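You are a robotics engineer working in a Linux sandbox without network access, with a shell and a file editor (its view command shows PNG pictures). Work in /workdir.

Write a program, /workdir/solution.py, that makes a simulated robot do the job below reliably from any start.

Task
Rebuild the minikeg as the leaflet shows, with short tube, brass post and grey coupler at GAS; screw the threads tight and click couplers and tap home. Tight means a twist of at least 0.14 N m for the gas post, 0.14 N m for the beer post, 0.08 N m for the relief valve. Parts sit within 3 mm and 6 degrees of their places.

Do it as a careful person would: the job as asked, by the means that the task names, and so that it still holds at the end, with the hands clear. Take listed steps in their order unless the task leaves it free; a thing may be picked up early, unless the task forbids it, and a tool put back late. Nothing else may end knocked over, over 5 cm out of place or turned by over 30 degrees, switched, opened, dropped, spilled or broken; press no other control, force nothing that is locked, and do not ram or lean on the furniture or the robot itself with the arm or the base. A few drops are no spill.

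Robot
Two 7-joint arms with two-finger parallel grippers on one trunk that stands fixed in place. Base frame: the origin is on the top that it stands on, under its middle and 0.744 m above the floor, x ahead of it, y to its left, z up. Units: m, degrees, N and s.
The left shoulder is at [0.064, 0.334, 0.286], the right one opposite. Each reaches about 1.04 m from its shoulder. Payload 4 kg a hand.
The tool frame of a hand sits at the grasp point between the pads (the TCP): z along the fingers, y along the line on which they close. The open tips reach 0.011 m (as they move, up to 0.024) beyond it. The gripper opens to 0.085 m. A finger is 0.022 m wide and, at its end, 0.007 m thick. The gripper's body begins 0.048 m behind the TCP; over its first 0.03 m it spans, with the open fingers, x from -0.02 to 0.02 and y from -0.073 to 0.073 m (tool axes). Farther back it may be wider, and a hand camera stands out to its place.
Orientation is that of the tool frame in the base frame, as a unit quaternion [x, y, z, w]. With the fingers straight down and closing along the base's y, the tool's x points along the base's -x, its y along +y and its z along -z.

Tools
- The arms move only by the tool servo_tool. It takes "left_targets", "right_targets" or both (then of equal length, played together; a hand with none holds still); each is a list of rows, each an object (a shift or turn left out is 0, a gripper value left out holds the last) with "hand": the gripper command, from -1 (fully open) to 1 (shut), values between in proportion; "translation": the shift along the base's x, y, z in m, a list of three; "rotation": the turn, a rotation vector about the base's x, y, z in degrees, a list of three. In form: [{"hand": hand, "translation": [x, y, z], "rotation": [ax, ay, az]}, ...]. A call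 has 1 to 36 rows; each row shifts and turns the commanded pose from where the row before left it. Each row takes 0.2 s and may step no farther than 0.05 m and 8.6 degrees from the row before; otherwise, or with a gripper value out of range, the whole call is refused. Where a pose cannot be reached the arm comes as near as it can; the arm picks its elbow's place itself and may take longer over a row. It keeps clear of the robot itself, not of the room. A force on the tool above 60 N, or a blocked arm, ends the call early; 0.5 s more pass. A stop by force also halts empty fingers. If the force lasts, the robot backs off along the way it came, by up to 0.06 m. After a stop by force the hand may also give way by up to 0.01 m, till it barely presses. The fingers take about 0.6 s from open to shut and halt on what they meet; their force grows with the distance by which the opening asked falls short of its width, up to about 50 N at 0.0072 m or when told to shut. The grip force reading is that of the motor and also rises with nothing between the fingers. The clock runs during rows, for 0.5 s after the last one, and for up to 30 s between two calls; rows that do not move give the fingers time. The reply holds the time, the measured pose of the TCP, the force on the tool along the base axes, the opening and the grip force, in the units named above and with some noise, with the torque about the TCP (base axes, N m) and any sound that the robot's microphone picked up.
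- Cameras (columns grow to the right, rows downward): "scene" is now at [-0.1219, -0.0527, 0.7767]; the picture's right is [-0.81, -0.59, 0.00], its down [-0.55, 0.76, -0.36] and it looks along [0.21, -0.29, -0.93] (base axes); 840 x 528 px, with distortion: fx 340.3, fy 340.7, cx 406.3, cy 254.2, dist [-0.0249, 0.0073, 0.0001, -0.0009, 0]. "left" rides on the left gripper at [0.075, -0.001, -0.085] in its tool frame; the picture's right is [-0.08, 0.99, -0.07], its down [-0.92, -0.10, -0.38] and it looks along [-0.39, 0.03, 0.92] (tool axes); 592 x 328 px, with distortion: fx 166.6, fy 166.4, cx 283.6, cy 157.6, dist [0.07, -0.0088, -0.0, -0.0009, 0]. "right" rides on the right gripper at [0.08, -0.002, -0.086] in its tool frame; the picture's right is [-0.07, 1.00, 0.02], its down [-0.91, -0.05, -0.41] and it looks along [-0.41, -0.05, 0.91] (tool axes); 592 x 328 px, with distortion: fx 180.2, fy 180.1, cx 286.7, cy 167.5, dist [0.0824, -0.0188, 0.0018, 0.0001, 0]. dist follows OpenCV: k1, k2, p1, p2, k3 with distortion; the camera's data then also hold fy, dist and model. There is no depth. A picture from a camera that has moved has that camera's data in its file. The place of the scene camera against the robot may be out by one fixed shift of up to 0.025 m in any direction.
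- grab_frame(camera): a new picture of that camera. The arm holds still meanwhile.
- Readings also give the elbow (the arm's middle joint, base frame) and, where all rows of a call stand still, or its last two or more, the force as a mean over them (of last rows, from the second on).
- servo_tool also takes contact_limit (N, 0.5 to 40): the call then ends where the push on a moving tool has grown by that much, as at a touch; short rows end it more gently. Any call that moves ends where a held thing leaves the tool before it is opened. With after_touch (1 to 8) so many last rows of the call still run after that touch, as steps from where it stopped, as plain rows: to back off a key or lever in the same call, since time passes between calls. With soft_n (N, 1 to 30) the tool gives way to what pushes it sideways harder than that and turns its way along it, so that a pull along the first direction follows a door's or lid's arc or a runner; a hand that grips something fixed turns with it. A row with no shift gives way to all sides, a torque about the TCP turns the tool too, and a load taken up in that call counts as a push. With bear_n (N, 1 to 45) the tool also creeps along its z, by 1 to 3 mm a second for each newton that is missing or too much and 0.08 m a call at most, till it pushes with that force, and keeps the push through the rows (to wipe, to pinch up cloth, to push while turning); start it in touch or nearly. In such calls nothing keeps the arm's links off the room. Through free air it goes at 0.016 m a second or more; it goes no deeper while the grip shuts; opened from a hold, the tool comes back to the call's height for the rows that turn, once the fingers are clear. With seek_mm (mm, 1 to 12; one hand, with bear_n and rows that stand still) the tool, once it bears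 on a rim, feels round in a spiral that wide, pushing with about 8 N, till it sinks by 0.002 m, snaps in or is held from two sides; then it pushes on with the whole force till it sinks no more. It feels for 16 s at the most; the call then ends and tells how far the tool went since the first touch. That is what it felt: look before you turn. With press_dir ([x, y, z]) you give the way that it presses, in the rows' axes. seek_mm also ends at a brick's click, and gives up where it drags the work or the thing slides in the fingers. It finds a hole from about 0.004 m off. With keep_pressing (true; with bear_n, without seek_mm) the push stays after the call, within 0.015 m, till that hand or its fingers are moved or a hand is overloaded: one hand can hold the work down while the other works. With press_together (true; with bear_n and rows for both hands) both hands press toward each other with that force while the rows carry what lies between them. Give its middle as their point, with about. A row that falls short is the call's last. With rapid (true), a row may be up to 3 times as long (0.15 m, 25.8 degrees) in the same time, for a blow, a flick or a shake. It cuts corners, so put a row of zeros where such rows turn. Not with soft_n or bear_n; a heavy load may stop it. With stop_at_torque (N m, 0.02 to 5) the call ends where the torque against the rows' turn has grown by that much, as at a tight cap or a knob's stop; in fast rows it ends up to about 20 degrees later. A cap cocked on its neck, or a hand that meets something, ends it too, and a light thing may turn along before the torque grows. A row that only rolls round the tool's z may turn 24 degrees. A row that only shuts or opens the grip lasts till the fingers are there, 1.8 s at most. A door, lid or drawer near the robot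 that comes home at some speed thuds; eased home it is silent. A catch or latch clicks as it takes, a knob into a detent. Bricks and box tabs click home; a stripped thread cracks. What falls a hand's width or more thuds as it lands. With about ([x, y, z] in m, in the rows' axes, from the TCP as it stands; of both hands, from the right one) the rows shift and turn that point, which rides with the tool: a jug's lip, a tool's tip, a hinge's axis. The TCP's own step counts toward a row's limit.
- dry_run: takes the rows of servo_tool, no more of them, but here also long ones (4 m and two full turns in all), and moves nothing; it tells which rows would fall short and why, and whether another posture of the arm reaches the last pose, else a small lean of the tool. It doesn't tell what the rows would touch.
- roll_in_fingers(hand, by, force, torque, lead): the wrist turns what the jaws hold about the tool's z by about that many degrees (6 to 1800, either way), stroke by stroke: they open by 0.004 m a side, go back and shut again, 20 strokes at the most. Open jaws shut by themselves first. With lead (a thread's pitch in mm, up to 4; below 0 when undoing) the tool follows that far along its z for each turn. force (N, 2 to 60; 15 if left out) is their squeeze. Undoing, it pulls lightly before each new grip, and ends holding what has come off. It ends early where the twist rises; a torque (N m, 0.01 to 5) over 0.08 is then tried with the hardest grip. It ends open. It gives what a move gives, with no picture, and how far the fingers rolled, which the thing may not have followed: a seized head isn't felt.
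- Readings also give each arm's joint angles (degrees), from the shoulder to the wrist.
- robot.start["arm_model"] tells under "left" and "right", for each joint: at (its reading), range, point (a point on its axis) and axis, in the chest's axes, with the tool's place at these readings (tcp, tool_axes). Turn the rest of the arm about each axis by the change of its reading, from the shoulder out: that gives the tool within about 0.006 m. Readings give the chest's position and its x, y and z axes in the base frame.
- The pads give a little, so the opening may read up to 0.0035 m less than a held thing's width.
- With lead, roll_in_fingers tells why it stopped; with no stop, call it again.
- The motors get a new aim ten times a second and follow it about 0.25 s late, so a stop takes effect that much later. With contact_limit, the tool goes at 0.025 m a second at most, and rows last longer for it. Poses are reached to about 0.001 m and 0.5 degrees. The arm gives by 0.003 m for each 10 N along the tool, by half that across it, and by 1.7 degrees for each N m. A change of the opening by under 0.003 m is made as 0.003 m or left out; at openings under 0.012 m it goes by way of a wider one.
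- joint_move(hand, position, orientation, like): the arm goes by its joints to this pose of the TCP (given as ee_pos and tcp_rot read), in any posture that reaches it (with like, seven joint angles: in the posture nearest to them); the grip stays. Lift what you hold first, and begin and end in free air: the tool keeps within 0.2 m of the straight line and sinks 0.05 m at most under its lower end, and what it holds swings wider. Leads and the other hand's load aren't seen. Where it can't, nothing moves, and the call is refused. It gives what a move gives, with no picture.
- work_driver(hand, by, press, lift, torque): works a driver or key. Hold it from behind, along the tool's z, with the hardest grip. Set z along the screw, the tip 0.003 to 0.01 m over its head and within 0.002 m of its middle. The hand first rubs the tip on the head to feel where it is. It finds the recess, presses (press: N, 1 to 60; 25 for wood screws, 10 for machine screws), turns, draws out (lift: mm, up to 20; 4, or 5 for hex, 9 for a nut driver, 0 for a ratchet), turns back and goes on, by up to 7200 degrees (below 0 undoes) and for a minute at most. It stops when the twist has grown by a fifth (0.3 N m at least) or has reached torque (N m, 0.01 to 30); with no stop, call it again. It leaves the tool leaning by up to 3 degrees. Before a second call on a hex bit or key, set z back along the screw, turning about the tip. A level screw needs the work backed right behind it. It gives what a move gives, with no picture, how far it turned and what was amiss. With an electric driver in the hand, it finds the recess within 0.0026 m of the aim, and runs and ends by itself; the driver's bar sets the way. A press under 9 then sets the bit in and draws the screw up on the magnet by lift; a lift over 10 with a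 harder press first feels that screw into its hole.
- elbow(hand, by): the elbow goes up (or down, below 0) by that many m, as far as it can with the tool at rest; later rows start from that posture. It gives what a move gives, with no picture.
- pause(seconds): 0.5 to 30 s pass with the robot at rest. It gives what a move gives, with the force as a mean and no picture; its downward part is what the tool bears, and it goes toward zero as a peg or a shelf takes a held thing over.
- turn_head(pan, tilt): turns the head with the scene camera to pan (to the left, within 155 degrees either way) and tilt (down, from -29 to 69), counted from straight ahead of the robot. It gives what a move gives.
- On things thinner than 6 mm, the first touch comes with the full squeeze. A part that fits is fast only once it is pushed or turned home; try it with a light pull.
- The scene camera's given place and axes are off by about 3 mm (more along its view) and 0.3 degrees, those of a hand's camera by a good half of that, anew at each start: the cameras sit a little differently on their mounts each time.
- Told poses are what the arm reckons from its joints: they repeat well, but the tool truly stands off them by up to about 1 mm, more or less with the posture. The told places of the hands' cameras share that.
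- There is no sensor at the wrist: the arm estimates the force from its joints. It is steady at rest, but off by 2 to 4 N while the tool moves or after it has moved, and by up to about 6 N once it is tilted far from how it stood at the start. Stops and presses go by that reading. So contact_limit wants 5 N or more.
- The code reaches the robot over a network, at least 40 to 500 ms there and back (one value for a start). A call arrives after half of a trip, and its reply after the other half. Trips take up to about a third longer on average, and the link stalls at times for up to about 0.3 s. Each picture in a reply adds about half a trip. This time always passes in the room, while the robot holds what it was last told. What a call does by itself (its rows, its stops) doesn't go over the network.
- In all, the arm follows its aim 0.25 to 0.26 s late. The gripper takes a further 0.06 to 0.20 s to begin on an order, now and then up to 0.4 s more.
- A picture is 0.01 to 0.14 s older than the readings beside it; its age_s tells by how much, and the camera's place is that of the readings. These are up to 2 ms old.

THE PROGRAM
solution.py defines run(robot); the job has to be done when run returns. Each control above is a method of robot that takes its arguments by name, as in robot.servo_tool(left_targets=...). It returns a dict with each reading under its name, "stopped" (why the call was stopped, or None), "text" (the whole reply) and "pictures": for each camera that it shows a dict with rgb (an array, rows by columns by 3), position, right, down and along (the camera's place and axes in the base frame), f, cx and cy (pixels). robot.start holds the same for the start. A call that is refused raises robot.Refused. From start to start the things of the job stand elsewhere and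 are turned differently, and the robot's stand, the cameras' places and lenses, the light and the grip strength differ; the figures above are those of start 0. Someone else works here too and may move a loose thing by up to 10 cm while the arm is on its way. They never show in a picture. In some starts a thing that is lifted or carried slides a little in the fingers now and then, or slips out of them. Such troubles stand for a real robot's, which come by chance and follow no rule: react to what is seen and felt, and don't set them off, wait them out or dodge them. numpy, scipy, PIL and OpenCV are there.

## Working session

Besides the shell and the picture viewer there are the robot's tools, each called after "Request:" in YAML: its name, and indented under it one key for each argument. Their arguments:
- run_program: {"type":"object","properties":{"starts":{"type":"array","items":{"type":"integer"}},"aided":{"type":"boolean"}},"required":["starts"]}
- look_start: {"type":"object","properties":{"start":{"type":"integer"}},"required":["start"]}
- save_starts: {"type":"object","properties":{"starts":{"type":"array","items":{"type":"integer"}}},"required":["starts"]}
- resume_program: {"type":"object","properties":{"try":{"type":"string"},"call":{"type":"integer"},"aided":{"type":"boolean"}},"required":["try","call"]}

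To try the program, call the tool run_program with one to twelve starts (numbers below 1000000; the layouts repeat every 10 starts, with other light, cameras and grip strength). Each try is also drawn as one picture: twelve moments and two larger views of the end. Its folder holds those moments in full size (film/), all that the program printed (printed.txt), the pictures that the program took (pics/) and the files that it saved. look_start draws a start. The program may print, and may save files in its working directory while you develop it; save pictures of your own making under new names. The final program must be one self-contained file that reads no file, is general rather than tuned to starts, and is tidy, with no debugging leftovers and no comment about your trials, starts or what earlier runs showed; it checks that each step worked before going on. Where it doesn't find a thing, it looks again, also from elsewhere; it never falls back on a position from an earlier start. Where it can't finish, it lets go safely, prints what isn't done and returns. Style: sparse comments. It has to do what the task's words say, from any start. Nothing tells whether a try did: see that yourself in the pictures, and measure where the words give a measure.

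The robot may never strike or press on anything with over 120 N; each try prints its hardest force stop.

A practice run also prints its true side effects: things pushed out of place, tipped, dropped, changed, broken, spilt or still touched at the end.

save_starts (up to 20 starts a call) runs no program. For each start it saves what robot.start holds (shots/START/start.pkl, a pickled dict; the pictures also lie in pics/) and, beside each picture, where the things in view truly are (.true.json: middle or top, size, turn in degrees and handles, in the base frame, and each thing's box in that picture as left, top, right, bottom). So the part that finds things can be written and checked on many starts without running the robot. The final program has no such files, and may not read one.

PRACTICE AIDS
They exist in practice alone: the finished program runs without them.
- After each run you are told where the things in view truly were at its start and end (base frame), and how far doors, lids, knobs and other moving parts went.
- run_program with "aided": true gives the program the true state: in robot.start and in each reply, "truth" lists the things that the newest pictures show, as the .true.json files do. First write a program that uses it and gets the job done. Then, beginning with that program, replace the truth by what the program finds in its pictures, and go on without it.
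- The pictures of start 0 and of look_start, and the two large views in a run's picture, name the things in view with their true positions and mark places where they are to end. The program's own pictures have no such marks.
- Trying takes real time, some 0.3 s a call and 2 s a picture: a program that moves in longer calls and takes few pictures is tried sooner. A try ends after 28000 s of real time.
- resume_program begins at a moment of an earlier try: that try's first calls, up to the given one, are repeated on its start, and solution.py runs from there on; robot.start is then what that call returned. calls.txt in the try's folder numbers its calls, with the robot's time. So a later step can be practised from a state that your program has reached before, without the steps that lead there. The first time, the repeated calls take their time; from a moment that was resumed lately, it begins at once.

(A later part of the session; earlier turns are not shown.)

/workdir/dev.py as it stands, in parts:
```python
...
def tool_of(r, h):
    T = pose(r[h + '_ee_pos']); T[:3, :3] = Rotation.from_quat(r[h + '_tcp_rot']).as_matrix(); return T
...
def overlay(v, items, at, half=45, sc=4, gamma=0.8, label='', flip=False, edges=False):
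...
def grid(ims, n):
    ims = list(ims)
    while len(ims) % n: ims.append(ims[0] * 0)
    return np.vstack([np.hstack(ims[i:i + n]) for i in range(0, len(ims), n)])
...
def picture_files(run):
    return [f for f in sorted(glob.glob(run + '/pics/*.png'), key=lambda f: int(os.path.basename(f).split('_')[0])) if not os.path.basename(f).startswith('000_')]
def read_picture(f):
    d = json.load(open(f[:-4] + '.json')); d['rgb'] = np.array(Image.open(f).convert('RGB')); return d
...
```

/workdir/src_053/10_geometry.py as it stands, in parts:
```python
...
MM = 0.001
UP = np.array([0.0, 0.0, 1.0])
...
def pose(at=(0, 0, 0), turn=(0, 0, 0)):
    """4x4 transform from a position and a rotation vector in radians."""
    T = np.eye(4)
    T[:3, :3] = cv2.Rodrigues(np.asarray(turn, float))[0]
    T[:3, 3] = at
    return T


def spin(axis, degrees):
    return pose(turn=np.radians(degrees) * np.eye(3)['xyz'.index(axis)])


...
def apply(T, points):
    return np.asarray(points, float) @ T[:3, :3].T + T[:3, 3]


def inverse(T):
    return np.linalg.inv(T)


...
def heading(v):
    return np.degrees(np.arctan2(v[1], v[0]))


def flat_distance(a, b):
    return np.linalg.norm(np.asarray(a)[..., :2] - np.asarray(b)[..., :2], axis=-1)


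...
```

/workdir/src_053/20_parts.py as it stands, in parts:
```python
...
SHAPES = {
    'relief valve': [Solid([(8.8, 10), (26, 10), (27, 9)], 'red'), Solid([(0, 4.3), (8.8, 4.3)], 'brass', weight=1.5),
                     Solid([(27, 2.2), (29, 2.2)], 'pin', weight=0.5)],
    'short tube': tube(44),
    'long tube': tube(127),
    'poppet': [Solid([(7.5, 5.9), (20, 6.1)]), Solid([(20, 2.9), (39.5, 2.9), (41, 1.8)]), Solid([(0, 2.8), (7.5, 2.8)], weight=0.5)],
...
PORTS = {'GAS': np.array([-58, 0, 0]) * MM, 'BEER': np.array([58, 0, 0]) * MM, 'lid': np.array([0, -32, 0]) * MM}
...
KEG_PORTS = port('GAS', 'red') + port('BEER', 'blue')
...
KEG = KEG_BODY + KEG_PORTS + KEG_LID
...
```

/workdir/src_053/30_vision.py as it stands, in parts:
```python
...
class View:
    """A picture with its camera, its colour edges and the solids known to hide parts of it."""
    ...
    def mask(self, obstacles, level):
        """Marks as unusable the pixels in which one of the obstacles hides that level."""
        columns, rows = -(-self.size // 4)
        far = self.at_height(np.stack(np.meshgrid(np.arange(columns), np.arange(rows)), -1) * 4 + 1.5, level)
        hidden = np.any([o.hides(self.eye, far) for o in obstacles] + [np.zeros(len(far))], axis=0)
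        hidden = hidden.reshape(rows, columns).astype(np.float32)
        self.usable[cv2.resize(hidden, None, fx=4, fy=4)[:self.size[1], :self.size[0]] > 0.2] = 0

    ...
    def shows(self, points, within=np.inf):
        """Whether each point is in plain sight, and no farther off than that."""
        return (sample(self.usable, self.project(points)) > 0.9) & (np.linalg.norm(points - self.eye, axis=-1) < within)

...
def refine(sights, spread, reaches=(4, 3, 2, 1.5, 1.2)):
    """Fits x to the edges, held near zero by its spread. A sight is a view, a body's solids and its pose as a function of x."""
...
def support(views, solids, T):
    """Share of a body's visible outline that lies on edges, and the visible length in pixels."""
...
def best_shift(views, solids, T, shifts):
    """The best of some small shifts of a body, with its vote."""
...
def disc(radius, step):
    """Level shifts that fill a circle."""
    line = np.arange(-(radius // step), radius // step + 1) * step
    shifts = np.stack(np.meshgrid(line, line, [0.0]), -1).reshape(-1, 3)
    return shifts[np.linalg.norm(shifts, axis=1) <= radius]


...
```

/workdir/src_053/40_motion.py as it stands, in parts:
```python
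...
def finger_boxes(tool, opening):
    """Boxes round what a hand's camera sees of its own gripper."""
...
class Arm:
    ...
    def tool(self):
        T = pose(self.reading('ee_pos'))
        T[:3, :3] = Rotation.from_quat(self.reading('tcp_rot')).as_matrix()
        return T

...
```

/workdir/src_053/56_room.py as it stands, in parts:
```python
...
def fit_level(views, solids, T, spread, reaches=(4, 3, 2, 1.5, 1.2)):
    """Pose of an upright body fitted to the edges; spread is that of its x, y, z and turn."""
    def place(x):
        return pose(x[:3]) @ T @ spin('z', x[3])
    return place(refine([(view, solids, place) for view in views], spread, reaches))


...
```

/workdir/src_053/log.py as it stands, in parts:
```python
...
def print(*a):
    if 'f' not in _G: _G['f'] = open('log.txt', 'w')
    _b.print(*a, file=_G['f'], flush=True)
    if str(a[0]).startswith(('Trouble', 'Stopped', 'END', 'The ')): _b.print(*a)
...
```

```bash
cd /workdir && cat > t80.py <<'E'
from dev import *
run='data/054_start148'
keg=pose([0.289,-0.29,-0.0017])@spin('z',-24)
ims=[]
for f in picture_files(run):
    n=int(os.path.basename(f).split('_')[0])
    if 'scene' in f or n<280: continue
    d=read_picture(f); v=View(d)
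    top=apply(keg,[0,0,0.15])
    if np.linalg.norm(v.eye-top)>0.3 or not v.shows(top[None])[0]: continue
    T=best_shift([v],KEG,keg,disc(7*MM,MM))[1]
    T=fit_level([v],KEG,T,[3*MM,3*MM,2*MM,3],(4,3,2,1.5,1.2,1.2))
    sh,ln=support([v],KEG,T)
    print(os.path.basename(f), np.round(T[:3,3]*1000,1), round(heading(T[:3,0]),2), round(sh,2), round(ln))
    if n in (521,567,574,608,609,628,651,755,756,787,798,817,842):
        items=[(KEG,T)]
        if n>=628: items.append((SHAPES['gas coupler'],T@pose(PORTS['GAS']+0.172*UP)@spin('z',90)))
        ims.append(overlay(v,items,apply(T,[0,0,0.17]),half=100,sc=2.4,label=os.path.basename(f)))
cv2.imwrite('v/t80.png',grid(ims,4))
E
python3 t80.py; sed -n 260,330p src/40_motion.py; grep -n "class Seat" -A45 src/50_scene.py; grep -n "def keg_solids" -A12 src/50_scene.py; grep -n "def fit_level" -A12 src/*.py; grep -n "def refine" -A40 src/30_vision.py
```

```text
291_right.png [ 290.8 -289.    -2.4] -22.65 0.66 358
305_right.png [ 290.8 -289.    -2.5] -22.91 0.71 379
306_right.png [ 290.9 -289.    -2.5] -22.91 0.71 379
322_right.png [ 290.5 -288.9   -2.7] -22.86 0.72 370
332_right.png [ 290.7 -290.9   -1.9] -22.66 0.72 327
333_right.png [ 290.8 -290.9   -1.9] -22.62 0.71 327
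349_right.png [ 290.7 -290.8   -2.5] -22.7 0.68 368
359_right.png [ 290.1 -288.3   -2.4] -22.75 0.71 369
360_right.png [ 290.3 -288.3   -2.3] -22.74 0.71 369
371_right.png [ 290.2 -288.5   -2.5] -22.69 0.74 350
373_right.png [ 290.  -289.4   -2. ] -23.38 0.72 237
384_right.png [ 290.7 -288.2   -1.4] -22.61 0.57 378
385_right.png [ 290.7 -288.1   -1.5] -22.66 0.56 377
397_right.png [ 290.8 -288.3   -1.6] -22.56 0.54 348
399_right.png [ 288.9 -290.    -0.7] -24.22 0.61 265
436_right.png [ 288.4 -288.3   -0.8] -22.66 0.62 340
437_right.png [ 288.5 -288.1   -0.7] -22.61 0.62 341
473_right.png [ 287.9 -288.3   -1.2] -23.79 0.55 349
475_right.png [ 290.2 -288.8   -2.5] -23.85 0.6 353
521_right.png [ 288.9 -287.7   -0.5] -23.79 0.49 357
522_right.png [ 288.9 -287.8   -0.6] -23.74 0.5 356
567_right.png [ 289.4 -288.4   -2.6] -24.32 0.53 360
608_right.png [ 286.8 -290.3   -2.8] -24.07 0.52 355
609_right.png [ 286.7 -290.2   -2.9] -24.07 0.52 355
628_right.png [ 286.  -289.3   -2.1] -23.95 0.55 344
651_right.png [ 286.  -289.5   -2.7] -24.16 0.5 341
755_right.png [ 286.9 -289.5   -0.7] -22.43 0.46 360
756_right.png [ 287.  -289.4   -0.7] -22.45 0.46 360
787_right.png [ 287.3 -289.    -1.6] -23.16 0.49 341
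798_right.png [ 286.4 -289.6   -2.9] -23.55 0.49 336
799_right.png [ 286.4 -289.7   -2.8] -23.5 0.5 336
817_right.png [ 286.  -290.1   -2.3] -23.86 0.47 337
842_right.png [ 286.6 -289.6   -3.1] -23.56 0.5 315
    def feel(self, goal):
        """Slow, straight move; tells whether it got there, and backs off from a touch."""
        back = self.aim[:3, 3] - goal[:3, 3]
        if np.linalg.norm(back) < 0.1 * MM or self.slide(goal, 0.006, contact_limit=10):
            return True
        self.slide(pose(0.012 * unit(back)) @ self.aim)
        self.aim = self.tool
        return False

    @property
    def give(self):
        """How far the tool is held above its aim."""
        return self.tool[2, 3] - self.aim[2, 3]

    def lower(self, depth, give=LIGHT_GIVE):
        """Lowers the tool in small steps, by that depth at most, till it rests on something; tells whether it does."""
        end = self.aim[2, 3] - depth
        while self.give < give:
            if self.aim[2, 3] < end + 0.1 * MM:
                return False
            self.slide(raised(self.aim, max(end - self.aim[2, 3], -2 * MM)))
        self.ease_off()
        return True

    def ease_off(self):
        self.slide(raised(self.aim, self.give - 0.3 * MM), 1.5 * MM)

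    def comes_free(self):
        """Pulls lightly on what the hand holds; tells whether that follows, and else eases off again."""
        before = self.reading('ft_force')[2]
        self.slide(raised(self.aim, self.give + 4.5 * MM))
        if fast := self.give < -2 * MM and self.reading('ft_force')[2] < before - 4:
            self.ease_off()
        return not fast

    def rise(self, height):
        self.slide(raised(self.aim, height), 0.02)

    def set_opening(self, opening):
        rows = [{'hand': float(np.clip(1 - opening / 0.0425, -1, 1))}]
        self.command('servo_tool', self.aim, **{f'{self.name}_targets': rows})

    def roll(self, degrees, torque, lead):
        """Grips, rolls clockwise and opens; gives the reason for a stop."""
        stopped = self.link.call('roll_in_fingers', hand=self.name, by=degrees, torque=torque, lead=lead)['stopped']
        self.aim = self.tool
        return stopped or ''

    def swing(self, q, splits=2):
        """Move by the joints to a posture, in halves where the robot finds no way in one."""
        goal = self.forward(q)[0][0]
        try:
            self.command('joint_move', goal, hand=self.name, position=goal[:3, 3].tolist(), like=np.degrees(q).tolist(),
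                         orientation=Rotation.from_matrix(goal[:3, :3]).as_quat().tolist())
        except Refusal:
            if not splits:
                raise
            for posture in ((self.joints + q) / 2, q):
                self.swing(posture, splits - 1)


@dataclass
class Approach:
    """A way to a tool pose: the posture at a hover above it, and the posture at the pose."""
    arm: Arm
    index: int
    goal: np.ndarray
    hover: np.ndarray
    posture: np.ndarray
    cost: float

47:class Seat:
48-    """Where a part goes. The heights are those of its foot in the keg's frame (mm): clear of what it
49-    goes over, on the rim if it misses, resting loose in the seat, and home."""
50-    kind: str
51-    port: str
52-    clear: float
53-    rim: float
54-    rests: float
55-    home: float
56-    turn: float = 0.0
57-
58-    def at(self, scene, height, turn=0.0):
59-        return scene.keg @ pose(PORTS[self.port] + height * MM * UP) @ spin('z', self.turn + turn)
60-
61-
62-STEPS = [Seat('relief valve', 'lid', 153.4, 153.4, 149.8, 144.5),
63-         Seat('short tube', 'GAS', 153.4, 153.4, 112, 112), Seat('long tube', 'BEER', 153.4, 153.4, 29, 29),
64-         Seat('poppet', 'GAS', 156.2, 156.2, 148.7, 148.7), Seat('poppet', 'BEER', 156.2, 156.2, 148.7, 148.7),
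65-         Seat('gas post', 'GAS', 190, 153.4, 149, 143), Seat('beer post', 'BEER', 190, 153.4, 149, 143),
66-         Seat('gas coupler', 'GAS', 191, 191, 174.4, 173, 90), Seat('beer coupler', 'BEER', 191, 191, 174.4, 173),
67-         Seat('tap', 'BEER', 215, 215, 202, 200.6, -90)]
68-TWISTS = {'relief valve': 0.19, 'gas post': 0.3, 'beer post': 0.3}
69-PUSH_FITS = ('gas coupler', 'beer coupler', 'tap')
70-
71-
72-class Scene:
73-    """The furniture, the loose parts, and for each filled seat its part's pose in the keg's frame."""
74-
75-    def __init__(self):
76-        self.table_z = 0.0
77-        self.table = self.leaflet = self.keg = None
78-        self.blocks, self.loose, self.fitted, self.unknown = [], [], {}, []
79-
80-    def inside_table(self, points):
81-        """How far the points lie inside the table's edges."""
82-        return (TABLE / 2 - np.abs(apply(inverse(self.table), points)[..., :2])).min(-1)
83-
84-    def fill(self, seat, T):
85-        self.fitted[seat] = inverse(self.keg) @ T
86-
87-    def empty_seats(self):
88-        return [seat for seat in STEPS if seat not in self.fitted]
89-
90-    def below(self, seat):
91-        """The filled seats at a seat's port."""
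92-        return [other for other in self.fitted if other.port == seat.port]
105:    def keg_solids(self):
106-        parts = self.fitted_parts() + [part for part in self.loose for seat in self.empty_seats()[:1] if self.is_over(part, seat)]
107-        return KEG + [solid.moved(inverse(self.keg) @ part.T) for part in parts for solid in SHAPES[part.kind]]
108-
109-    def furniture(self):
110-        found = list(self.blocks)
111-        if self.leaflet is not None:
112-            found += [Obstacle(self.leaflet @ pose([-0.077, 0, 0.132]) @ spin('y', -30), np.array([0.01, 0.22, 0.162])),
113-                      Obstacle(self.leaflet @ pose([-0.15, 0, 0.1]), np.array([0.05, 0.222, 0.1]))]
114-        if self.keg is not None:
115-            found.append(column(self.keg[:3, 3], KEG_RADIUS, 0.14))
116-        return found
117-
src/56_room.py:63:def fit_level(views, solids, T, spread, reaches=(4, 3, 2, 1.5, 1.2)):
src/56_room.py-64-    """Pose of an upright body fitted to the edges; spread is that of its x, y, z and turn."""
src/56_room.py-65-    def place(x):
src/56_room.py-66-        return pose(x[:3]) @ T @ spin('z', x[3])
src/56_room.py-67-    return place(refine([(view, solids, place) for view in views], spread, reaches))
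src/56_room.py-68-
src/56_room.py-69-
src/56_room.py-70-def likeliest(views, options, *fitting):
src/56_room.py-71-    """Options (solids, pose), fitted and sorted by their evidence; each comes with its share of outline on edges."""
src/56_room.py-72-    rated = []
src/56_room.py-73-    for solids, T in options:
src/56_room.py-74-        T = fit_level(views, solids, T, *fitting)
src/56_room.py-75-        share, length = support(views, solids, T)
152:def refine(sights, spread, reaches=(4, 3, 2, 1.5, 1.2)):
153-    """Fits x to the edges, held near zero by its spread. A sight is a view, a body's solids and its pose as a function of x."""
154-    spread = np.asarray(spread, float)
155-    x = np.zeros(len(spread))
156-    for reach in reaches:
157-        rows, misses, trust = [], [], []
158-        for view, solids, place in sights:
159-            points, uv, normals, weights, _ = view.edges_of(solids, place(x))
160-            offset, sure = view.nearest_edges(uv, normals, reach)
161-            moved = view.project([apply(place(x + dx), points) for dx in np.diag(spread * 1e-3)]) - uv
162-            rows.append(1e3 * (moved * normals).sum(-1).T)
163-            misses.append(offset)
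164-            trust.append(sure * weights * (sample(view.usable, uv) > 0.9))
165-        J, miss, trust = np.vstack(rows), np.concatenate(misses), np.concatenate(trust)
166-        step = np.zeros(len(x))
167-        for width in (reach, reach / 2, reach / 3):
168-            w = 0.5 * trust / (1 + ((miss - J @ step) / width) ** 2)
169-            step = np.linalg.solve(J.T * w @ J + np.eye(len(x)), J.T * w @ miss - x / spread)
170-        x = x + step * spread
171-    return x
172-
173-
174-def support(views, solids, T):
175-    """Share of a body's visible outline that lies on edges, and the visible length in pixels."""
176-    gained = total = 0.0
177-    for view in views:
178-        _, uv, normals, weights, _ = view.edges_of(solids, T)
179-        offset, sure = view.nearest_edges(uv, normals, 1.5)
180-        weights = weights * (sample(view.usable, uv) > 0.9)
181-        gained += weights @ (sure * np.exp(-(offset / 1.2) ** 2))
182-        total += weights.sum()
183-    return gained / (total + 1e-9), total
184-
185-
186-def best_shift(views, solids, T, shifts):
187-    """The best of some small shifts of a body, with its vote."""
188-    total = np.zeros(len(shifts))
189-    for view in views:
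190-        points, uv, normals, weights, _ = view.edges_of(solids, T, 3.0)
191-        points = apply(T, np.vstack([solids[0].middle, points]))
192-        rates = (view.project(points + MM * np.eye(3)[:, None]) - view.project(points)) / MM
```

View /workdir/v/t80.png

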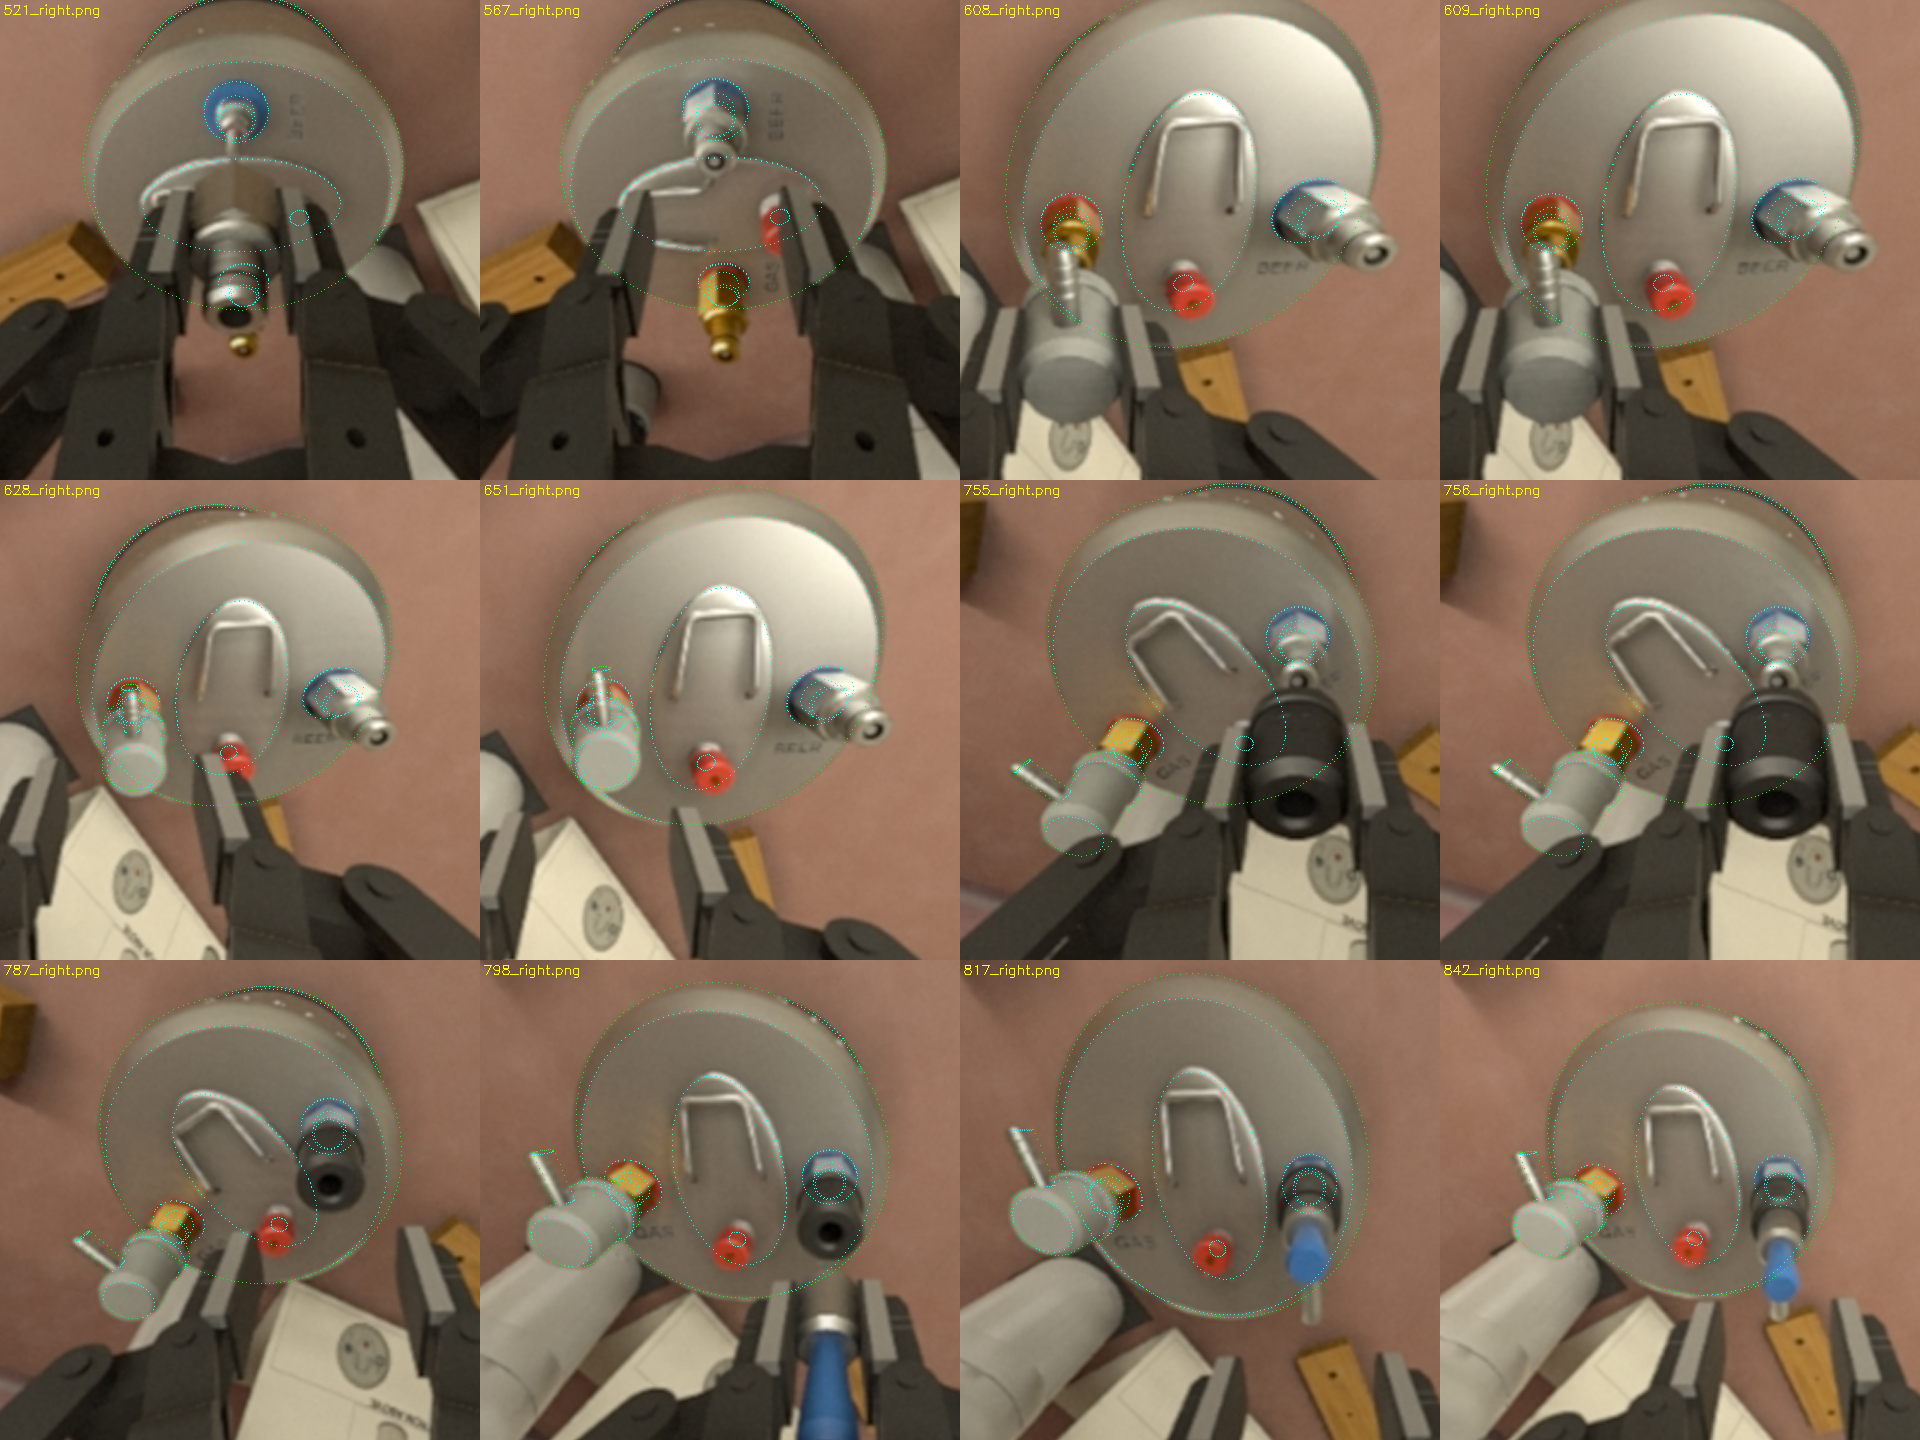

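Request:
save_starts:
  starts: [140,141,142,143,144,145,146,147,148,149,150,151]

```text
shots/140: start.pkl, pics/000_scene.true.json, pics/000_right.true.json, pics/000_left.true.json
shots/141: start.pkl, pics/000_scene.true.json, pics/000_right.true.json, pics/000_left.true.json
shots/142: start.pkl, pics/000_scene.true.json, pics/000_right.true.json, pics/000_left.true.json
shots/143: start.pkl, pics/000_scene.true.json, pics/000_right.true.json, pics/000_left.true.json
shots/144: start.pkl, pics/000_scene.true.json, pics/000_right.true.json, pics/000_left.true.json
shots/145: start.pkl, pics/000_scene.true.json, pics/000_right.true.json, pics/000_left.true.json
shots/146: start.pkl, pics/000_scene.true.json, pics/000_right.true.json, pics/000_left.true.json
shots/147: start.pkl, pics/000_scene.true.json, pics/000_right.true.json, pics/000_left.true.json
shots/148: start.pkl, pics/000_scene.true.json, pics/000_right.true.json, pics/000_left.true.json
shots/149: start.pkl, pics/000_scene.true.json, pics/000_right.true.json, pics/000_left.true.json
shots/150: start.pkl, pics/000_scene.true.json, pics/000_right.true.json, pics/000_left.true.json
shots/151: start.pkl, pics/000_scene.true.json, pics/000_right.true.json, pics/000_left.true.json
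```

```bash
cd /workdir && for d in runs/05[34]*; do n=$(basename $d); [ -d data/$n/pics ] || cp -r $d/pics data/$n/; done; for d in data/04* data/05*; do echo -n "$d $(ls $d/pics 2>/dev/null | wc -l) $(ls $d/rec.pkl 2>/dev/null| wc -l); "; done; echo; ls runs/054_start148/pics | grep png | head -24 | tr '\n' ' '; sed -n '/^class Eyes/,$p' src/50_scene.py; sed -n '/^class View/,/^def refine/p' src/30_vision.py
```

```text
data/040_start111 260 1; data/040_start115 234 1; data/040_start116 260 1; data/040_start117 226 1; data/040_start120 230 1; data/040_start123 302 1; data/045_start130 342 0; data/045_start131 222 0; data/045_start132 342 0; data/045_start133 284 0; data/045_start134 242 0; data/045_start135 242 0; data/050_start133 350 1; data/050_start40 296 1; data/050_start41 290 1; data/050_start42 328 1; data/050_start44 306 1; data/050_start45 282 1; data/053_start140 232 0; data/053_start141 228 0; data/053_start142 244 0; data/053_start143 254 0; data/053_start144 224 0; data/053_start145 222 0; data/054_start146 248 0; data/054_start147 238 0; data/054_start148 264 0; data/054_start149 224 0; data/054_start150 420 0; data/054_start151 224 0; 
000_left.png 000_right.png 000_scene.png 009_scene.png 011_scene.png 013_scene.png 020_left.png 024_left.png 027_left.png 029_left.png 039_right.png 043_right.png 045_right.png 048_right.png 063_right.png 066_right.png 069_right.png 072_right.png 079_right.png 081_right.png 086_right.png 091_right.png 096_right.png 101_right.png class Eyes:
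    """Takes pictures, and moves a hand to where its camera sees a point."""

    def __init__(self, link, arms, planner):
        self.link, self.arms, self.planner, self.scene = link, arms, planner, planner.scene
        start = link.robot.start['pictures']
        self.mount = {arm: apply(inverse(arm.tool), start[arm.name]['position']) for arm in arms}
        self.sight = {arm: sight_angle(start[arm.name], arm.tool) for arm in arms}
        self.frame = {arm: View(start[arm.name], arm.tool) for arm in arms}
        for arm in arms:
            self.frame[arm].mask(finger_boxes(arm.tool, arm.opening), 0)

    def picture(self, camera):
        return self.link.call('grab_frame', camera=camera)['pictures'][camera]

    def from_head(self, pan):
        self.link.call('turn_head', pan=pan, tilt=66)
        view = View(self.picture('scene'))
        view.mask(MAST[:3] + [o for arm in self.arms for o in arm.limbs()], 0)
        return view

    def from_hand(self, arm, level):
        """A picture of things at that height."""
        view = View(self.picture(arm.name), arm.tool)
        view.T = arm.tool @ arm.camera_fix @ inverse(arm.tool) @ view.T
        robot = finger_boxes(arm.tool, arm.opening) + arm.limbs()[:2] + self.planner.other(arm).limbs() + MAST[:3]
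        load = Part(arm.load.kind, arm.tool @ arm.load.T).obstacles(2 * MM) if arm.load else []
        view.mask(robot + load + self.scene.furniture(), level)
        view.arm = arm
        return view

    def park(self, arm):
        if np.linalg.norm(arm.tool[:3, 3] - arm.rest) > 0.02:
            ways = self.planner.approaches(arm, [from_above(arm.rest, a) for a in range(0, 360, 30)], arm.opening, 0, arm.load)
            if not any(self.planner.travel(arm, way.hover) for way in ways[:4]):
                raise Trouble(f'no way to rest the {arm.name} arm')

    def go(self, ways):
        """Takes the first of the ways to whose hover a path leads."""
        for way in ways[:4]:
            self.park(self.planner.other(way.arm))
            with suppress(Refusal):
                if self.planner.travel(way.arm, way.hover):
                    return way
        raise Trouble('no clear path')

    def fixtures(self):
        return self.scene.furniture() + MAST[:3] + [column(arm.base, 0.05, 0.33) for arm in self.arms]

    def viewpoints(self, arm, point, distance, slant, unlike, fussy):
        """Ways to poses from which a hand camera sees a point, slant degrees off the vertical.
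        Unless fussy, the point may lie to one side in the picture, and the view may be more like the others."""
        goals, around = [], point + disc(0.021, 0.02)
        screens = [o for o in self.fixtures() if o.distance(point) > 0.003]
        for direction, aside in product(range(0, 360, 30), (0,) if fussy else (0, -22, 22)):
            T = from_above([0, 0, 0], direction) @ spin('y', min(self.sight[arm] - slant, 0))
            eye = point - distance * (T @ spin('y', -self.sight[arm]) @ spin('x', aside))[:3, 2]
            blocked = any((o.hides(eye, around) & (o.distance(around) >= min(o.distance(point), 0.02))).any() for o in screens)
            if not blocked and all(degrees_between(eye - point, view.eye - point) > (22 if fussy else 12) for view in unlike):
                goals.append(pose(eye - T[:3, :3] @ self.mount[arm]) @ T)
        return self.planner.approaches(arm, goals, arm.opening, 0, arm.load)

    def look(self, point, distance, slant, arms=None, unlike=()):
        """A picture of a point from about that distance, unlike the views given."""
        point = np.asarray(point, float)
        tiers = (0, slant), (0.035, slant), (0.035, 15), (0.04, 25), (0.08, 25), (0.08, 40), (0.15, 25), (0.15, 45), (0.25, 45)
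        for farther, angle in tiers:
            ways = [w for arm in arms or self.arms for w in self.viewpoints(arm, point, distance + farther, angle, unlike, farther < 0.04)]
            with suppress(Trouble):
                way = self.go(sorted(ways, key=lambda w: w.cost + 0.7 * flat_distance(w.arm.tool[:3, 3], point)))
                return self.from_hand(way.arm, point[2])
        raise Trouble('no viewpoint in reach')

    def sweep(self, centre, radius, views=(), least=5):
        """Pictures that, with those given, show the table round a place twice over."""
        scene, views, fixtures = self.scene, list(views), self.fixtures()
        points = disc(radius, 0.03) + [*centre[:2], scene.table_z + 0.01]
        points = points[(scene.inside_table(points) > 0.01) & np.all([o.distance(points) > 0.012 for o in fixtures], 0)]
        stations = [from_above(spot + [*centre[:2], scene.table_z + 0.19], a)
                    for spot in disc(radius + 0.1, 0.1) for a in range(0, 360, 60)]
        options = []
        for arm in self.arms:
            for way in self.planner.approaches(arm, stations, arm.opening, 0, arm.load):
                seen = self.frame[arm].shows(apply(self.frame[arm].tool @ inverse(way.goal), points), SWEEP_RANGE)
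                for fixture in fixtures:
                    seen[seen] = ~fixture.hides(apply(way.goal, self.mount[arm]), points[seen])
                options.append((way, seen))
        times = sum((view.shows(points, SWEEP_RANGE) for view in views), np.zeros(len(points)))
        while True:
            wanted = np.maximum(2 - times, 0) ** 2
            options = [(way, seen) for way, seen in options if wanted @ seen >= least]
            if not options:
                return views
            options.sort(key=lambda option: wanted @ option[1] / (1.5 + option[0].cost + self.effort(option[0])))
            way, seen = options.pop()
            try:
                self.go([way])
                views.append(self.from_hand(way.arm, scene.table_z))
                times += np.maximum(views[-1].shows(points, SWEEP_RANGE), 0.5 * seen)
            except Trouble:
                options = [option for option in options
                           if option[0].arm is not way.arm or np.abs(option[0].hover - way.hover)[:4].max() > 0.5]

    def handiest(self, goals, opening, lift):
        """The ways of both arms to some tool poses, the handiest first."""
        ways = [way for arm in self.arms for way in self.planner.approaches(arm, goals, opening, lift)]
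        return sorted(ways, key=lambda way: way.cost + self.effort(way) + degrees_between(way.goal[:3, 2], -UP) / 15)

    def effort(self, way):
        """Roughly, the radians that the arms have to turn for a way."""
        other = self.planner.other(way.arm)
        return np.abs(way.hover - way.arm.joints).max() + 3 * np.linalg.norm(other.tool[:3, 3] - other.rest)
class View:
    """A picture with its camera, its colour edges and the solids known to hide parts of it."""

    def __init__(self, picture, tool=None):
        u, _, vt = np.linalg.svd(np.column_stack([picture['right'], picture['down'], picture['along']]))
        self.T = pose(picture['position'])
        self.T[:3, :3] = u @ vt
        self.tool = tool
        self.focal = np.array([picture['f'], picture.get('fy', picture['f'])], float)
        self.centre = np.array([picture['cx'], picture['cy']], float)
        self.dist = np.array(picture.get('dist', np.zeros(5)), float)
        self.rgb = np.asarray(picture['rgb'], np.float32)[..., :3]
        self.size = np.array(self.rgb.shape[1::-1])
        self.usable = np.zeros(self.rgb.shape[:2], np.float32)
        self.usable[3:-3, 3:-3] = 1
        self.widest = np.linalg.norm(self.undistort(np.array([[0, 0], [1, 0], [0, 1], [1, 1]]) * self.size), axis=1).max()
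        self.tensor = self.edge_tensor()

    @property
    def eye(self):
        return self.T[:3, 3]

    def edge_tensor(self):
        """Per pixel, the xx, xy and yy energy of sharp colour edges in units of the picture's grain."""
        mix = np.array([[1, 1, 1], [1, -1, 0], [1, 1, -2]], np.float32) / np.sqrt([[3], [2], [6]], dtype=np.float32)
        image = self.rgb @ mix.T
        level = np.sqrt(blur(image[..., 0], 5) + 25)[..., None]

        def slopes(sigma):
            smooth = blur(image, sigma)
            return [cv2.Sobel(smooth, cv2.CV_32F, *d, ksize=1) / level for d in ((1, 0), (0, 1))]
        (gx, gy), (wx, wy) = slopes(0.9), slopes(3.0)
        grain = np.median(np.hypot(gx - wx, gy - wy).reshape(-1, 3), axis=0)
        grain = np.hypot(grain, np.array([0.11, 0.04, 0.04], np.float32))
        gx, gy, wx, wy = gx / grain, gy / grain, wx / grain, wy / grain
        tensor = np.stack([(gx * gx).sum(2), (gx * gy).sum(2), (gy * gy).sum(2)], -1)
        broad = np.sqrt((wx * wx + wy * wy).sum(2) / (tensor[..., 0] + tensor[..., 2] + 1e-6))
        return tensor * (np.clip(1.1 - broad, 0, 0.7) ** 2 / 0.49)[..., None]

    def undistort(self, uv):
        K = np.array([[self.focal[0], 0, self.centre[0]], [0, self.focal[1], self.centre[1]], [0, 0, 1]])
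        uv = np.asarray(uv, float).reshape(-1, 1, 2)
        return cv2.undistortPointsIter(uv, K, self.dist, None, None, (3, 40, 1e-6)).reshape(-1, 2)

    def rays(self, uv):
        flat = self.undistort(uv)
        return unit(np.column_stack([flat, np.ones(len(flat))]) @ self.T[:3, :3].T)

    def at_height(self, uv, z):
        rays = self.rays(uv)
        return self.eye + rays * (z - self.eye[2]) / np.minimum(rays[:, 2:], -1e-3)

    def project(self, points):
        local = (np.asarray(points, float) - self.eye) @ self.T[:3, :3]
        depth = np.maximum(local[..., 2], np.hypot(local[..., 0], local[..., 1]) / (1.15 * self.widest) + 1e-9)
        x, y = local[..., 0] / depth, local[..., 1] / depth
        k1, k2, p1, p2, k3 = self.dist
        r2 = x * x + y * y
        gain = 1 + r2 * (k1 + r2 * (k2 + r2 * k3))
        bent = np.stack([x * gain + 2 * p1 * x * y + p2 * (r2 + 2 * x * x),
                         y * gain + 2 * p2 * x * y + p1 * (r2 + 2 * y * y)], -1)
        return np.where((depth > local[..., 2])[..., None], -1e3, bent * self.focal + self.centre)

    def mask(self, obstacles, level):
        """Marks as unusable the pixels in which one of the obstacles hides that level."""
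        columns, rows = -(-self.size // 4)
        far = self.at_height(np.stack(np.meshgrid(np.arange(columns), np.arange(rows)), -1) * 4 + 1.5, level)
        hidden = np.any([o.hides(self.eye, far) for o in obstacles] + [np.zeros(len(far))], axis=0)
        hidden = hidden.reshape(rows, columns).astype(np.float32)
        self.usable[cv2.resize(hidden, None, fx=4, fy=4)[:self.size[1], :self.size[0]] > 0.2] = 0

    def erase(self, solids, T):
        """Marks as unusable the edges of a known body."""
        for uv in self.edges_of(solids, T, 1.0)[1]:
            cv2.circle(self.usable, np.round(uv).astype(int).tolist(), 2, 0, -1)

    def shows(self, points, within=np.inf):
        """Whether each point is in plain sight, and no farther off than that."""
        return (sample(self.usable, self.project(points)) > 0.9) & (np.linalg.norm(points - self.eye, axis=-1) < within)

    def scale(self, point):
        """Pixels a metre at this point."""
        return self.focal[0] / max((point - self.eye) @ self.T[:3, 2], 0.02)

    def edges_of(self, solids, T, step=2.0):
        """A body's outline in this picture: points on the body, pixels, normals, weights, outer or not."""
        scale = self.scale(apply(T, solids[0].middle))
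        points, directions, weights, outer = outline(solids, apply(inverse(T), self.eye), step / scale)
        uv = self.project(apply(T, points))
        along = self.project(apply(T, points + 1e-5 * directions)) - uv
        normals = unit(along[:, ::-1] * [1, -1] + 1e-12)
        return points, uv, normals, weights * scale * np.where(outer, 1, 0.6), outer

    def strength(self, uv, normals):
        """Strength of the edges at these pixels that run across the normals."""
        xx, xy, yy = np.moveaxis(sample(self.tensor, uv), -1, 0)
        nx, ny = normals[..., 0], normals[..., 1]
        return np.sqrt(np.maximum((xx - yy) * (nx * nx - ny * ny) + 4 * xy * nx * ny, 0))

    @cached_property
    def evidence(self):
        """For each of BINS directions of the normal, how much each pixel speaks for an edge (below zero: against)."""
        grid = np.stack(np.meshgrid(*map(np.arange, self.size)), -1).astype(np.float32)
        xx, xy, yy = np.moveaxis(self.tensor, -1, 0)
        maps = []
        for angle in np.arange(BINS) * np.pi / BINS:
            energy = np.maximum((xx - yy) * np.cos(2 * angle) + 2 * xy * np.sin(2 * angle), 0).astype(np.float32)
            normal = np.float32([np.cos(angle), np.sin(angle)])
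            beside = np.maximum(*(cv2.remap(energy, grid + s * normal, None, cv2.INTER_LINEAR) for s in (-1, 1)))
            ridge = (energy >= beside) * energy / (energy + 12)
            maps.append(np.minimum(3.2 * blur(ridge, 1.2), 1) - 1.2 * blur(ridge, 5) - 0.2)
        return np.array(maps, np.float16)

    def votes(self, uv, normals):
        """The evidence for edges at these pixels."""
        u, v = (np.clip(uv[..., i] + 0.5, 0, self.size[i] - 1).astype(int) for i in (0, 1))
        direction = np.round(np.arctan2(normals[..., 1], normals[..., 0]) * BINS / np.pi).astype(int) % BINS
        pixel = v * self.size[0] + u
        return self.evidence.take(direction * self.usable.size + pixel) * self.usable.take(pixel)

    def nearest_edges(self, uv, normals, reach):
        """Offset along each normal to the likeliest edge, and how sure that edge is (0 to 1)."""
        offsets = np.arange(-np.ceil(reach) - 0.5, np.ceil(reach) + 0.6, 0.5)
        profile = self.strength(uv[:, None] + offsets[:, None] * normals[:, None], normals[:, None])
        before, peak, after = profile[:, :-2], profile[:, 1:-1], profile[:, 2:]
        where = offsets[1:-1] + 0.25 * (after - before) / np.maximum(2 * peak - before - after, 1e-6)
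        sure = np.where((peak > before) & (peak >= after), peak ** 2 / (peak ** 2 + 12), 0)
        best = (sure * np.exp(-(np.clip(where, -99, 99) / reach) ** 2)).argmax(1)[:, None]
        sure = np.take_along_axis(sure, best, 1)[:, 0]
        return np.where(sure > 0, np.take_along_axis(where, best, 1)[:, 0], 0), sure


def refine(sights, spread, reaches=(4, 3, 2, 1.5, 1.2)):
```

```bash
cd /workdir && python3 -c "
import json
d=json.load(open('shots/148/pics/000_scene.true.json')); print(type(d)); print((d if isinstance(d,list) else d.get('things',d))[0])
" && cat > t81.py <<'E'
from dev import *
END={140:(229,-302,91,91,90),141:(304,-255,-64,-63,-65),142:(295,-297,102,103,102),143:(219,-76,-103,-104,-103),144:(275,-273,-146,-146,-146),145:(220,-206,87,87,86),
146:(237,-266,96,96,96),147:(264,-299,-145,-144,-145),148:(289,-290,-24,-19,-26),149:(300,-280,56,57,56),150:(230,-301,91,91,91),151:(305,-256,-64,-63,-64)}
def load(s):
    run=glob.glob(f'data/05[34]_start{s}')[0]
    st=pickle.load(open(f'shots/{s}/start.pkl','rb'))
    mount={h:inverse(tool_of(st,h))@View(st['pictures'][h]).T for h in ('left','right')}
    tr=json.load(open(f'shots/{s}/pics/000_scene.true.json')); tr=tr if isinstance(tr,list) else tr['things']
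    k=[t for t in tr if 'minikeg' in t['name']][0]
    yaw=[v for kk,v in k.items() if 'yaw' in kk or 'turn' in kk][0]
    keg=pose([*k['centre'][:2],k['foot_top_z'][0]])@spin('z',yaw)
    def view(f):
        h=f.split('_')[-1][:-4]; v=View(read_picture(f)); v.tool=v.T@inverse(mount[h]); v.h=h; v.name=os.path.basename(f); return v
    return [f for f in picture_files(run) if 'scene' not in f], view, keg
def calib(files,view,keg0,solids=KEG_PORTS):
    views=[view(f) for f in files[:8]]
    for v in views: v.mask(finger_boxes(v.tool,0.085),keg0[2,3]+0.16)
    def keg(x): return pose(x[:3])@keg0@spin('z',x[3])
    def fix(x,h): return pose(*x[4:].reshape(2,2,3)[int(h=='right')])
    sights=[(v,solids,lambda x,v=v: v.tool@inverse(v.tool@fix(x,v.h))@keg(x)) for v in views]
    x=refine(sights,[0.005,0.005,0.1*MM,1]+[0.003]*12,(6,5,4,3,2,1.5,1.2,1.2))
    return keg(x),{h:fix(x,h) for h in ('left','right')},x,views
def fixed(v,F):
    v.T=v.tool@F[v.h]@inverse(v.tool)@v.T; return v
if __name__=='__main__':
  for s in END:
    files,view,keg0=load(s)
    K,F,x,views=calib(files,view,keg0)
    print(s,'keg err',x[:2]*1000,round(x[3],2),'L',x[4:10]*1000,'R',x[10:]*1000)
    E=pose([END[s][0]*MM,END[s][1]*MM,keg0[2,3]])@spin('z',END[s][2])
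    out=[]
    for f in files[-22:]:
        v=fixed(view(f),F); top=apply(E,0.15*UP)
        if np.linalg.norm(v.eye-top)>0.26 or not v.shows(top[None])[0] or flat_distance(v.tool[:3,3],top)>0.08: continue
        v.mask(finger_boxes(v.tool,0.04),0.15)
        T=fit_level([v],KEG,E,[2*MM,2*MM,0.01*MM,0.5],(3,2,1.5,1.2))
        d=inverse(E)@T
        out.append(f'{v.name[:5]}({d[0,3]*1000:.1f},{d[1,3]*1000:.1f},{heading(d[:3,0]):.1f})')
    print('    ',' '.join(out[-10:]), END[s][3]-END[s][2], END[s][4]-END[s][2])
E
python3 t81.py
```

```text
<class 'dict'>
{'name': 'party minikeg', 'centre': [0.29, -0.29, 0.075], 'size': [0.192, 0.192, 0.155], 'yaw': -22.0, 'tilt': 0, 'foot_top_z': [-0.003, 0.153], 'box': [418, 147, 531, 276]}
140 keg err [ 0.61 -0.12] -0.29 L [ 0.63 -2.37  1.93 -0.34  0.34 -0.68] R [ 0.62  1.78 -1.99 -0.06  1.54  0.59]
     640_r(0.0,-0.1,-0.2) 641_r(0.0,-0.2,-0.3) 659_r(0.1,-0.1,-0.2) 680_r(-0.4,-0.4,-0.2) 741_r(0.1,0.2,-0.3) 742_r(0.1,0.2,-0.2) 770_r(0.4,0.1,-0.2) 781_r(0.5,-0.2,-0.2) 782_r(0.4,-0.3,-0.2) 0 -1
141 keg err [1.31 0.69] -0.13 L [ 0.84 -1.55 -3.64  0.75 -0.12  2.6 ] R [ 1.4   2.38 -2.53 -0.39  1.44 -1.77]
     612_r(1.3,1.8,-0.1) 649_r(-0.7,1.5,0.0) 650_r(-0.5,1.5,-0.0) 671_r(-1.1,2.7,0.0) 693_r(-0.3,0.5,-0.5) 730_r(1.3,1.6,-0.2) 731_r(1.2,1.4,-0.2) 757_r(1.5,2.5,-0.1) 767_r(0.2,2.5,0.0) 768_r(0.2,2.3,0.0) 1 -1
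142 keg err [0.35 0.98] -0.15 L [ 0.33 -0.84  0.98 -0.05 -0.3  -0.19] R [-0.53  1.86  2.12  1.22  1.69  1.09]
     596_l(0.8,0.4,0.4) 634_r(1.1,-1.0,0.1) 635_r(1.1,-1.0,0.1) 656_r(1.4,0.0,0.3) 682_r(1.3,-0.6,0.1) 718_r(1.8,-0.2,-0.0) 719_r(1.9,-0.2,-0.0) 751_r(2.4,-0.3,-0.0) 763_r(1.7,-0.4,-0.2) 764_r(1.7,-0.4,-0.2) 1 0
143 keg err [-0.18 -0.08] -0.09 L [ 0.3  -0.68  5.3  -0.41 -0.49  1.11] R [-0.42  3.47 -3.01  0.08  0.77 -0.08]
     720_l(-1.4,-0.0,-0.0) 721_l(-1.4,-0.1,-0.1) 741_l(-1.1,0.1,-0.1) 764_l(-0.8,0.2,-0.0) 798_l(0.5,-0.8,-0.1) 799_l(0.6,-0.8,-0.0) 831_l(0.6,-1.1,-0.1) 845_r(-0.5,0.7,-0.3) 846_r(-0.4,0.6,-0.2) 865_r(-0.2,0.9,-0.2) -1 0
144 keg err [0.25 0.65] -0.01 L [-0.07 -0.2   2.29 -0.27 -0.31 -0.43] R [ 0.39  1.95 -2.02 -0.34 -1.23 -0.  ]
     577_r(-0.2,0.4,-0.0) 578_r(-0.2,0.4,-0.1) 599_r(-0.3,0.6,0.0) 620_r(-0.2,0.1,-0.1) 695_r(-0.6,0.4,-0.1) 696_r(-0.7,0.3,-0.2) 722_r(-0.5,0.2,-0.0) 735_r(0.0,0.2,-0.0) 736_r(-0.0,0.1,-0.0) 0 0
145 keg err [-0.44 -0.3 ] -0.0 L [ 2.79 -1.55  0.   -0.06  2.26 -1.98] R [-0.56  1.5  -1.52  0.43 -0.23  1.93]
     575_l(-0.0,1.1,0.0) 613_r(-0.4,0.2,-0.1) 614_r(-0.4,0.1,-0.1) 633_r(-0.2,0.5,0.0) 656_r(-0.3,0.3,-0.1) 691_r(-0.4,0.9,-0.2) 692_r(-0.2,1.0,-0.2) 719_r(0.2,1.4,-0.3) 729_r(-0.3,1.4,-0.2) 730_r(-0.4,1.3,-0.2) 0 -1
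146 keg err [ 0.59 -0.56] -0.42 L [ 2.09  0.17 -0.69 -0.81  0.31  0.9 ] R [-2.24  2.57  3.41  0.23  1.24 -0.16]
     691_r(-0.5,-0.2,0.2) 692_r(-0.5,-0.2,0.2) 711_r(-0.6,-0.6,-0.0) 735_r(-0.6,-0.6,0.1) 769_r(-0.6,-0.3,-0.4) 770_r(-0.6,-0.3,-0.4) 800_r(-0.5,-0.5,-0.2) 811_r(0.2,-0.4,0.3) 812_r(0.1,-0.4,0.2) 0 0
147 keg err [ 0.37 -0.14] -0.15 L [-0.57  1.25  0.93 -1.5  -1.02 -0.35] R [ 0.67  2.24 -1.73  0.84 -0.04 -0.09]
     593_l(-0.2,0.3,-0.0) 630_r(0.4,0.6,0.4) 631_r(0.4,0.7,0.4) 651_r(0.2,0.5,0.3) 677_r(0.3,0.6,0.3) 713_r(0.1,-0.3,0.2) 714_r(0.1,-0.3,0.3) 741_r(0.1,-0.1,0.3) 754_r(1.1,-1.1,0.1) 755_r(1.1,-1.1,0.1) 1 0
148 keg err [-1.03  1.46] -0.28 L [ 0.22 -0.5   4.05 -0.39  0.62  2.  ] R [ 0.46  1.32  2.11 -1.98 -1.04 -0.88]
     755_r(-0.2,-0.6,0.5) 756_r(-0.2,-0.4,0.5) 787_r(-0.2,0.1,0.2) 798_r(-0.3,0.0,0.2) 799_r(-0.3,-0.0,0.2) 817_r(-0.9,-1.4,0.0) 5 -2
149 keg err [ 0.33 -0.14] 0.55 L [-1.42 -0.86  2.17 -0.51  0.28  0.47] R [-0.03  1.31  1.67 -0.78 -0.97  0.25]
     587_r(-0.3,-0.5,0.4) 588_r(-0.4,-0.2,0.3) 608_r(-0.4,0.3,0.3) 631_r(-0.6,-0.2,0.3) 688_r(-0.7,-0.0,0.4) 689_r(-0.7,-0.1,0.4) 716_r(-0.6,-0.0,0.2) 727_r(-0.2,-0.6,0.1) 728_r(0.1,-0.8,0.1) 1 0
150 keg err [0.66 0.09] -0.19 L [-0.81 -0.55  1.82 -0.07  0.02 -0.43] R [-0.96  3.27  0.5   1.06  1.75  1.11]
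     1033_(-0.7,-0.6,0.6) 1034_(-0.6,-0.3,0.7) 1054_(-0.7,-0.9,0.0) 1074_(-0.7,-0.8,0.4) 1134_(0.1,-1.3,-0.1) 1135_(0.0,-1.3,-0.1) 1163_(0.7,-1.0,-0.1) 1177_(-0.3,0.2,0.2) 1178_(-0.2,0.3,0.3) 0 0
151 keg err [-0.36  0.49] 0.23 L [ 0.64 -2.31  2.2   1.15  0.07 -0.03] R [ 2.39  1.78 -3.31  0.02  1.91 -0.33]
     612_r(0.3,-0.3,-0.2) 649_r(-0.1,-0.1,-0.1) 650_r(-0.1,-0.0,-0.1) 671_r(-0.5,0.7,0.1) 697_r(-0.4,0.2,-0.1) 731_r(-0.1,-0.7,-0.1) 732_r(-0.1,-0.7,-0.1) 759_r(-0.2,-1.0,0.0) 770_r(-0.6,-0.4,-0.0) 771_r(-0.7,-0.3,-0.0) 1 0
```

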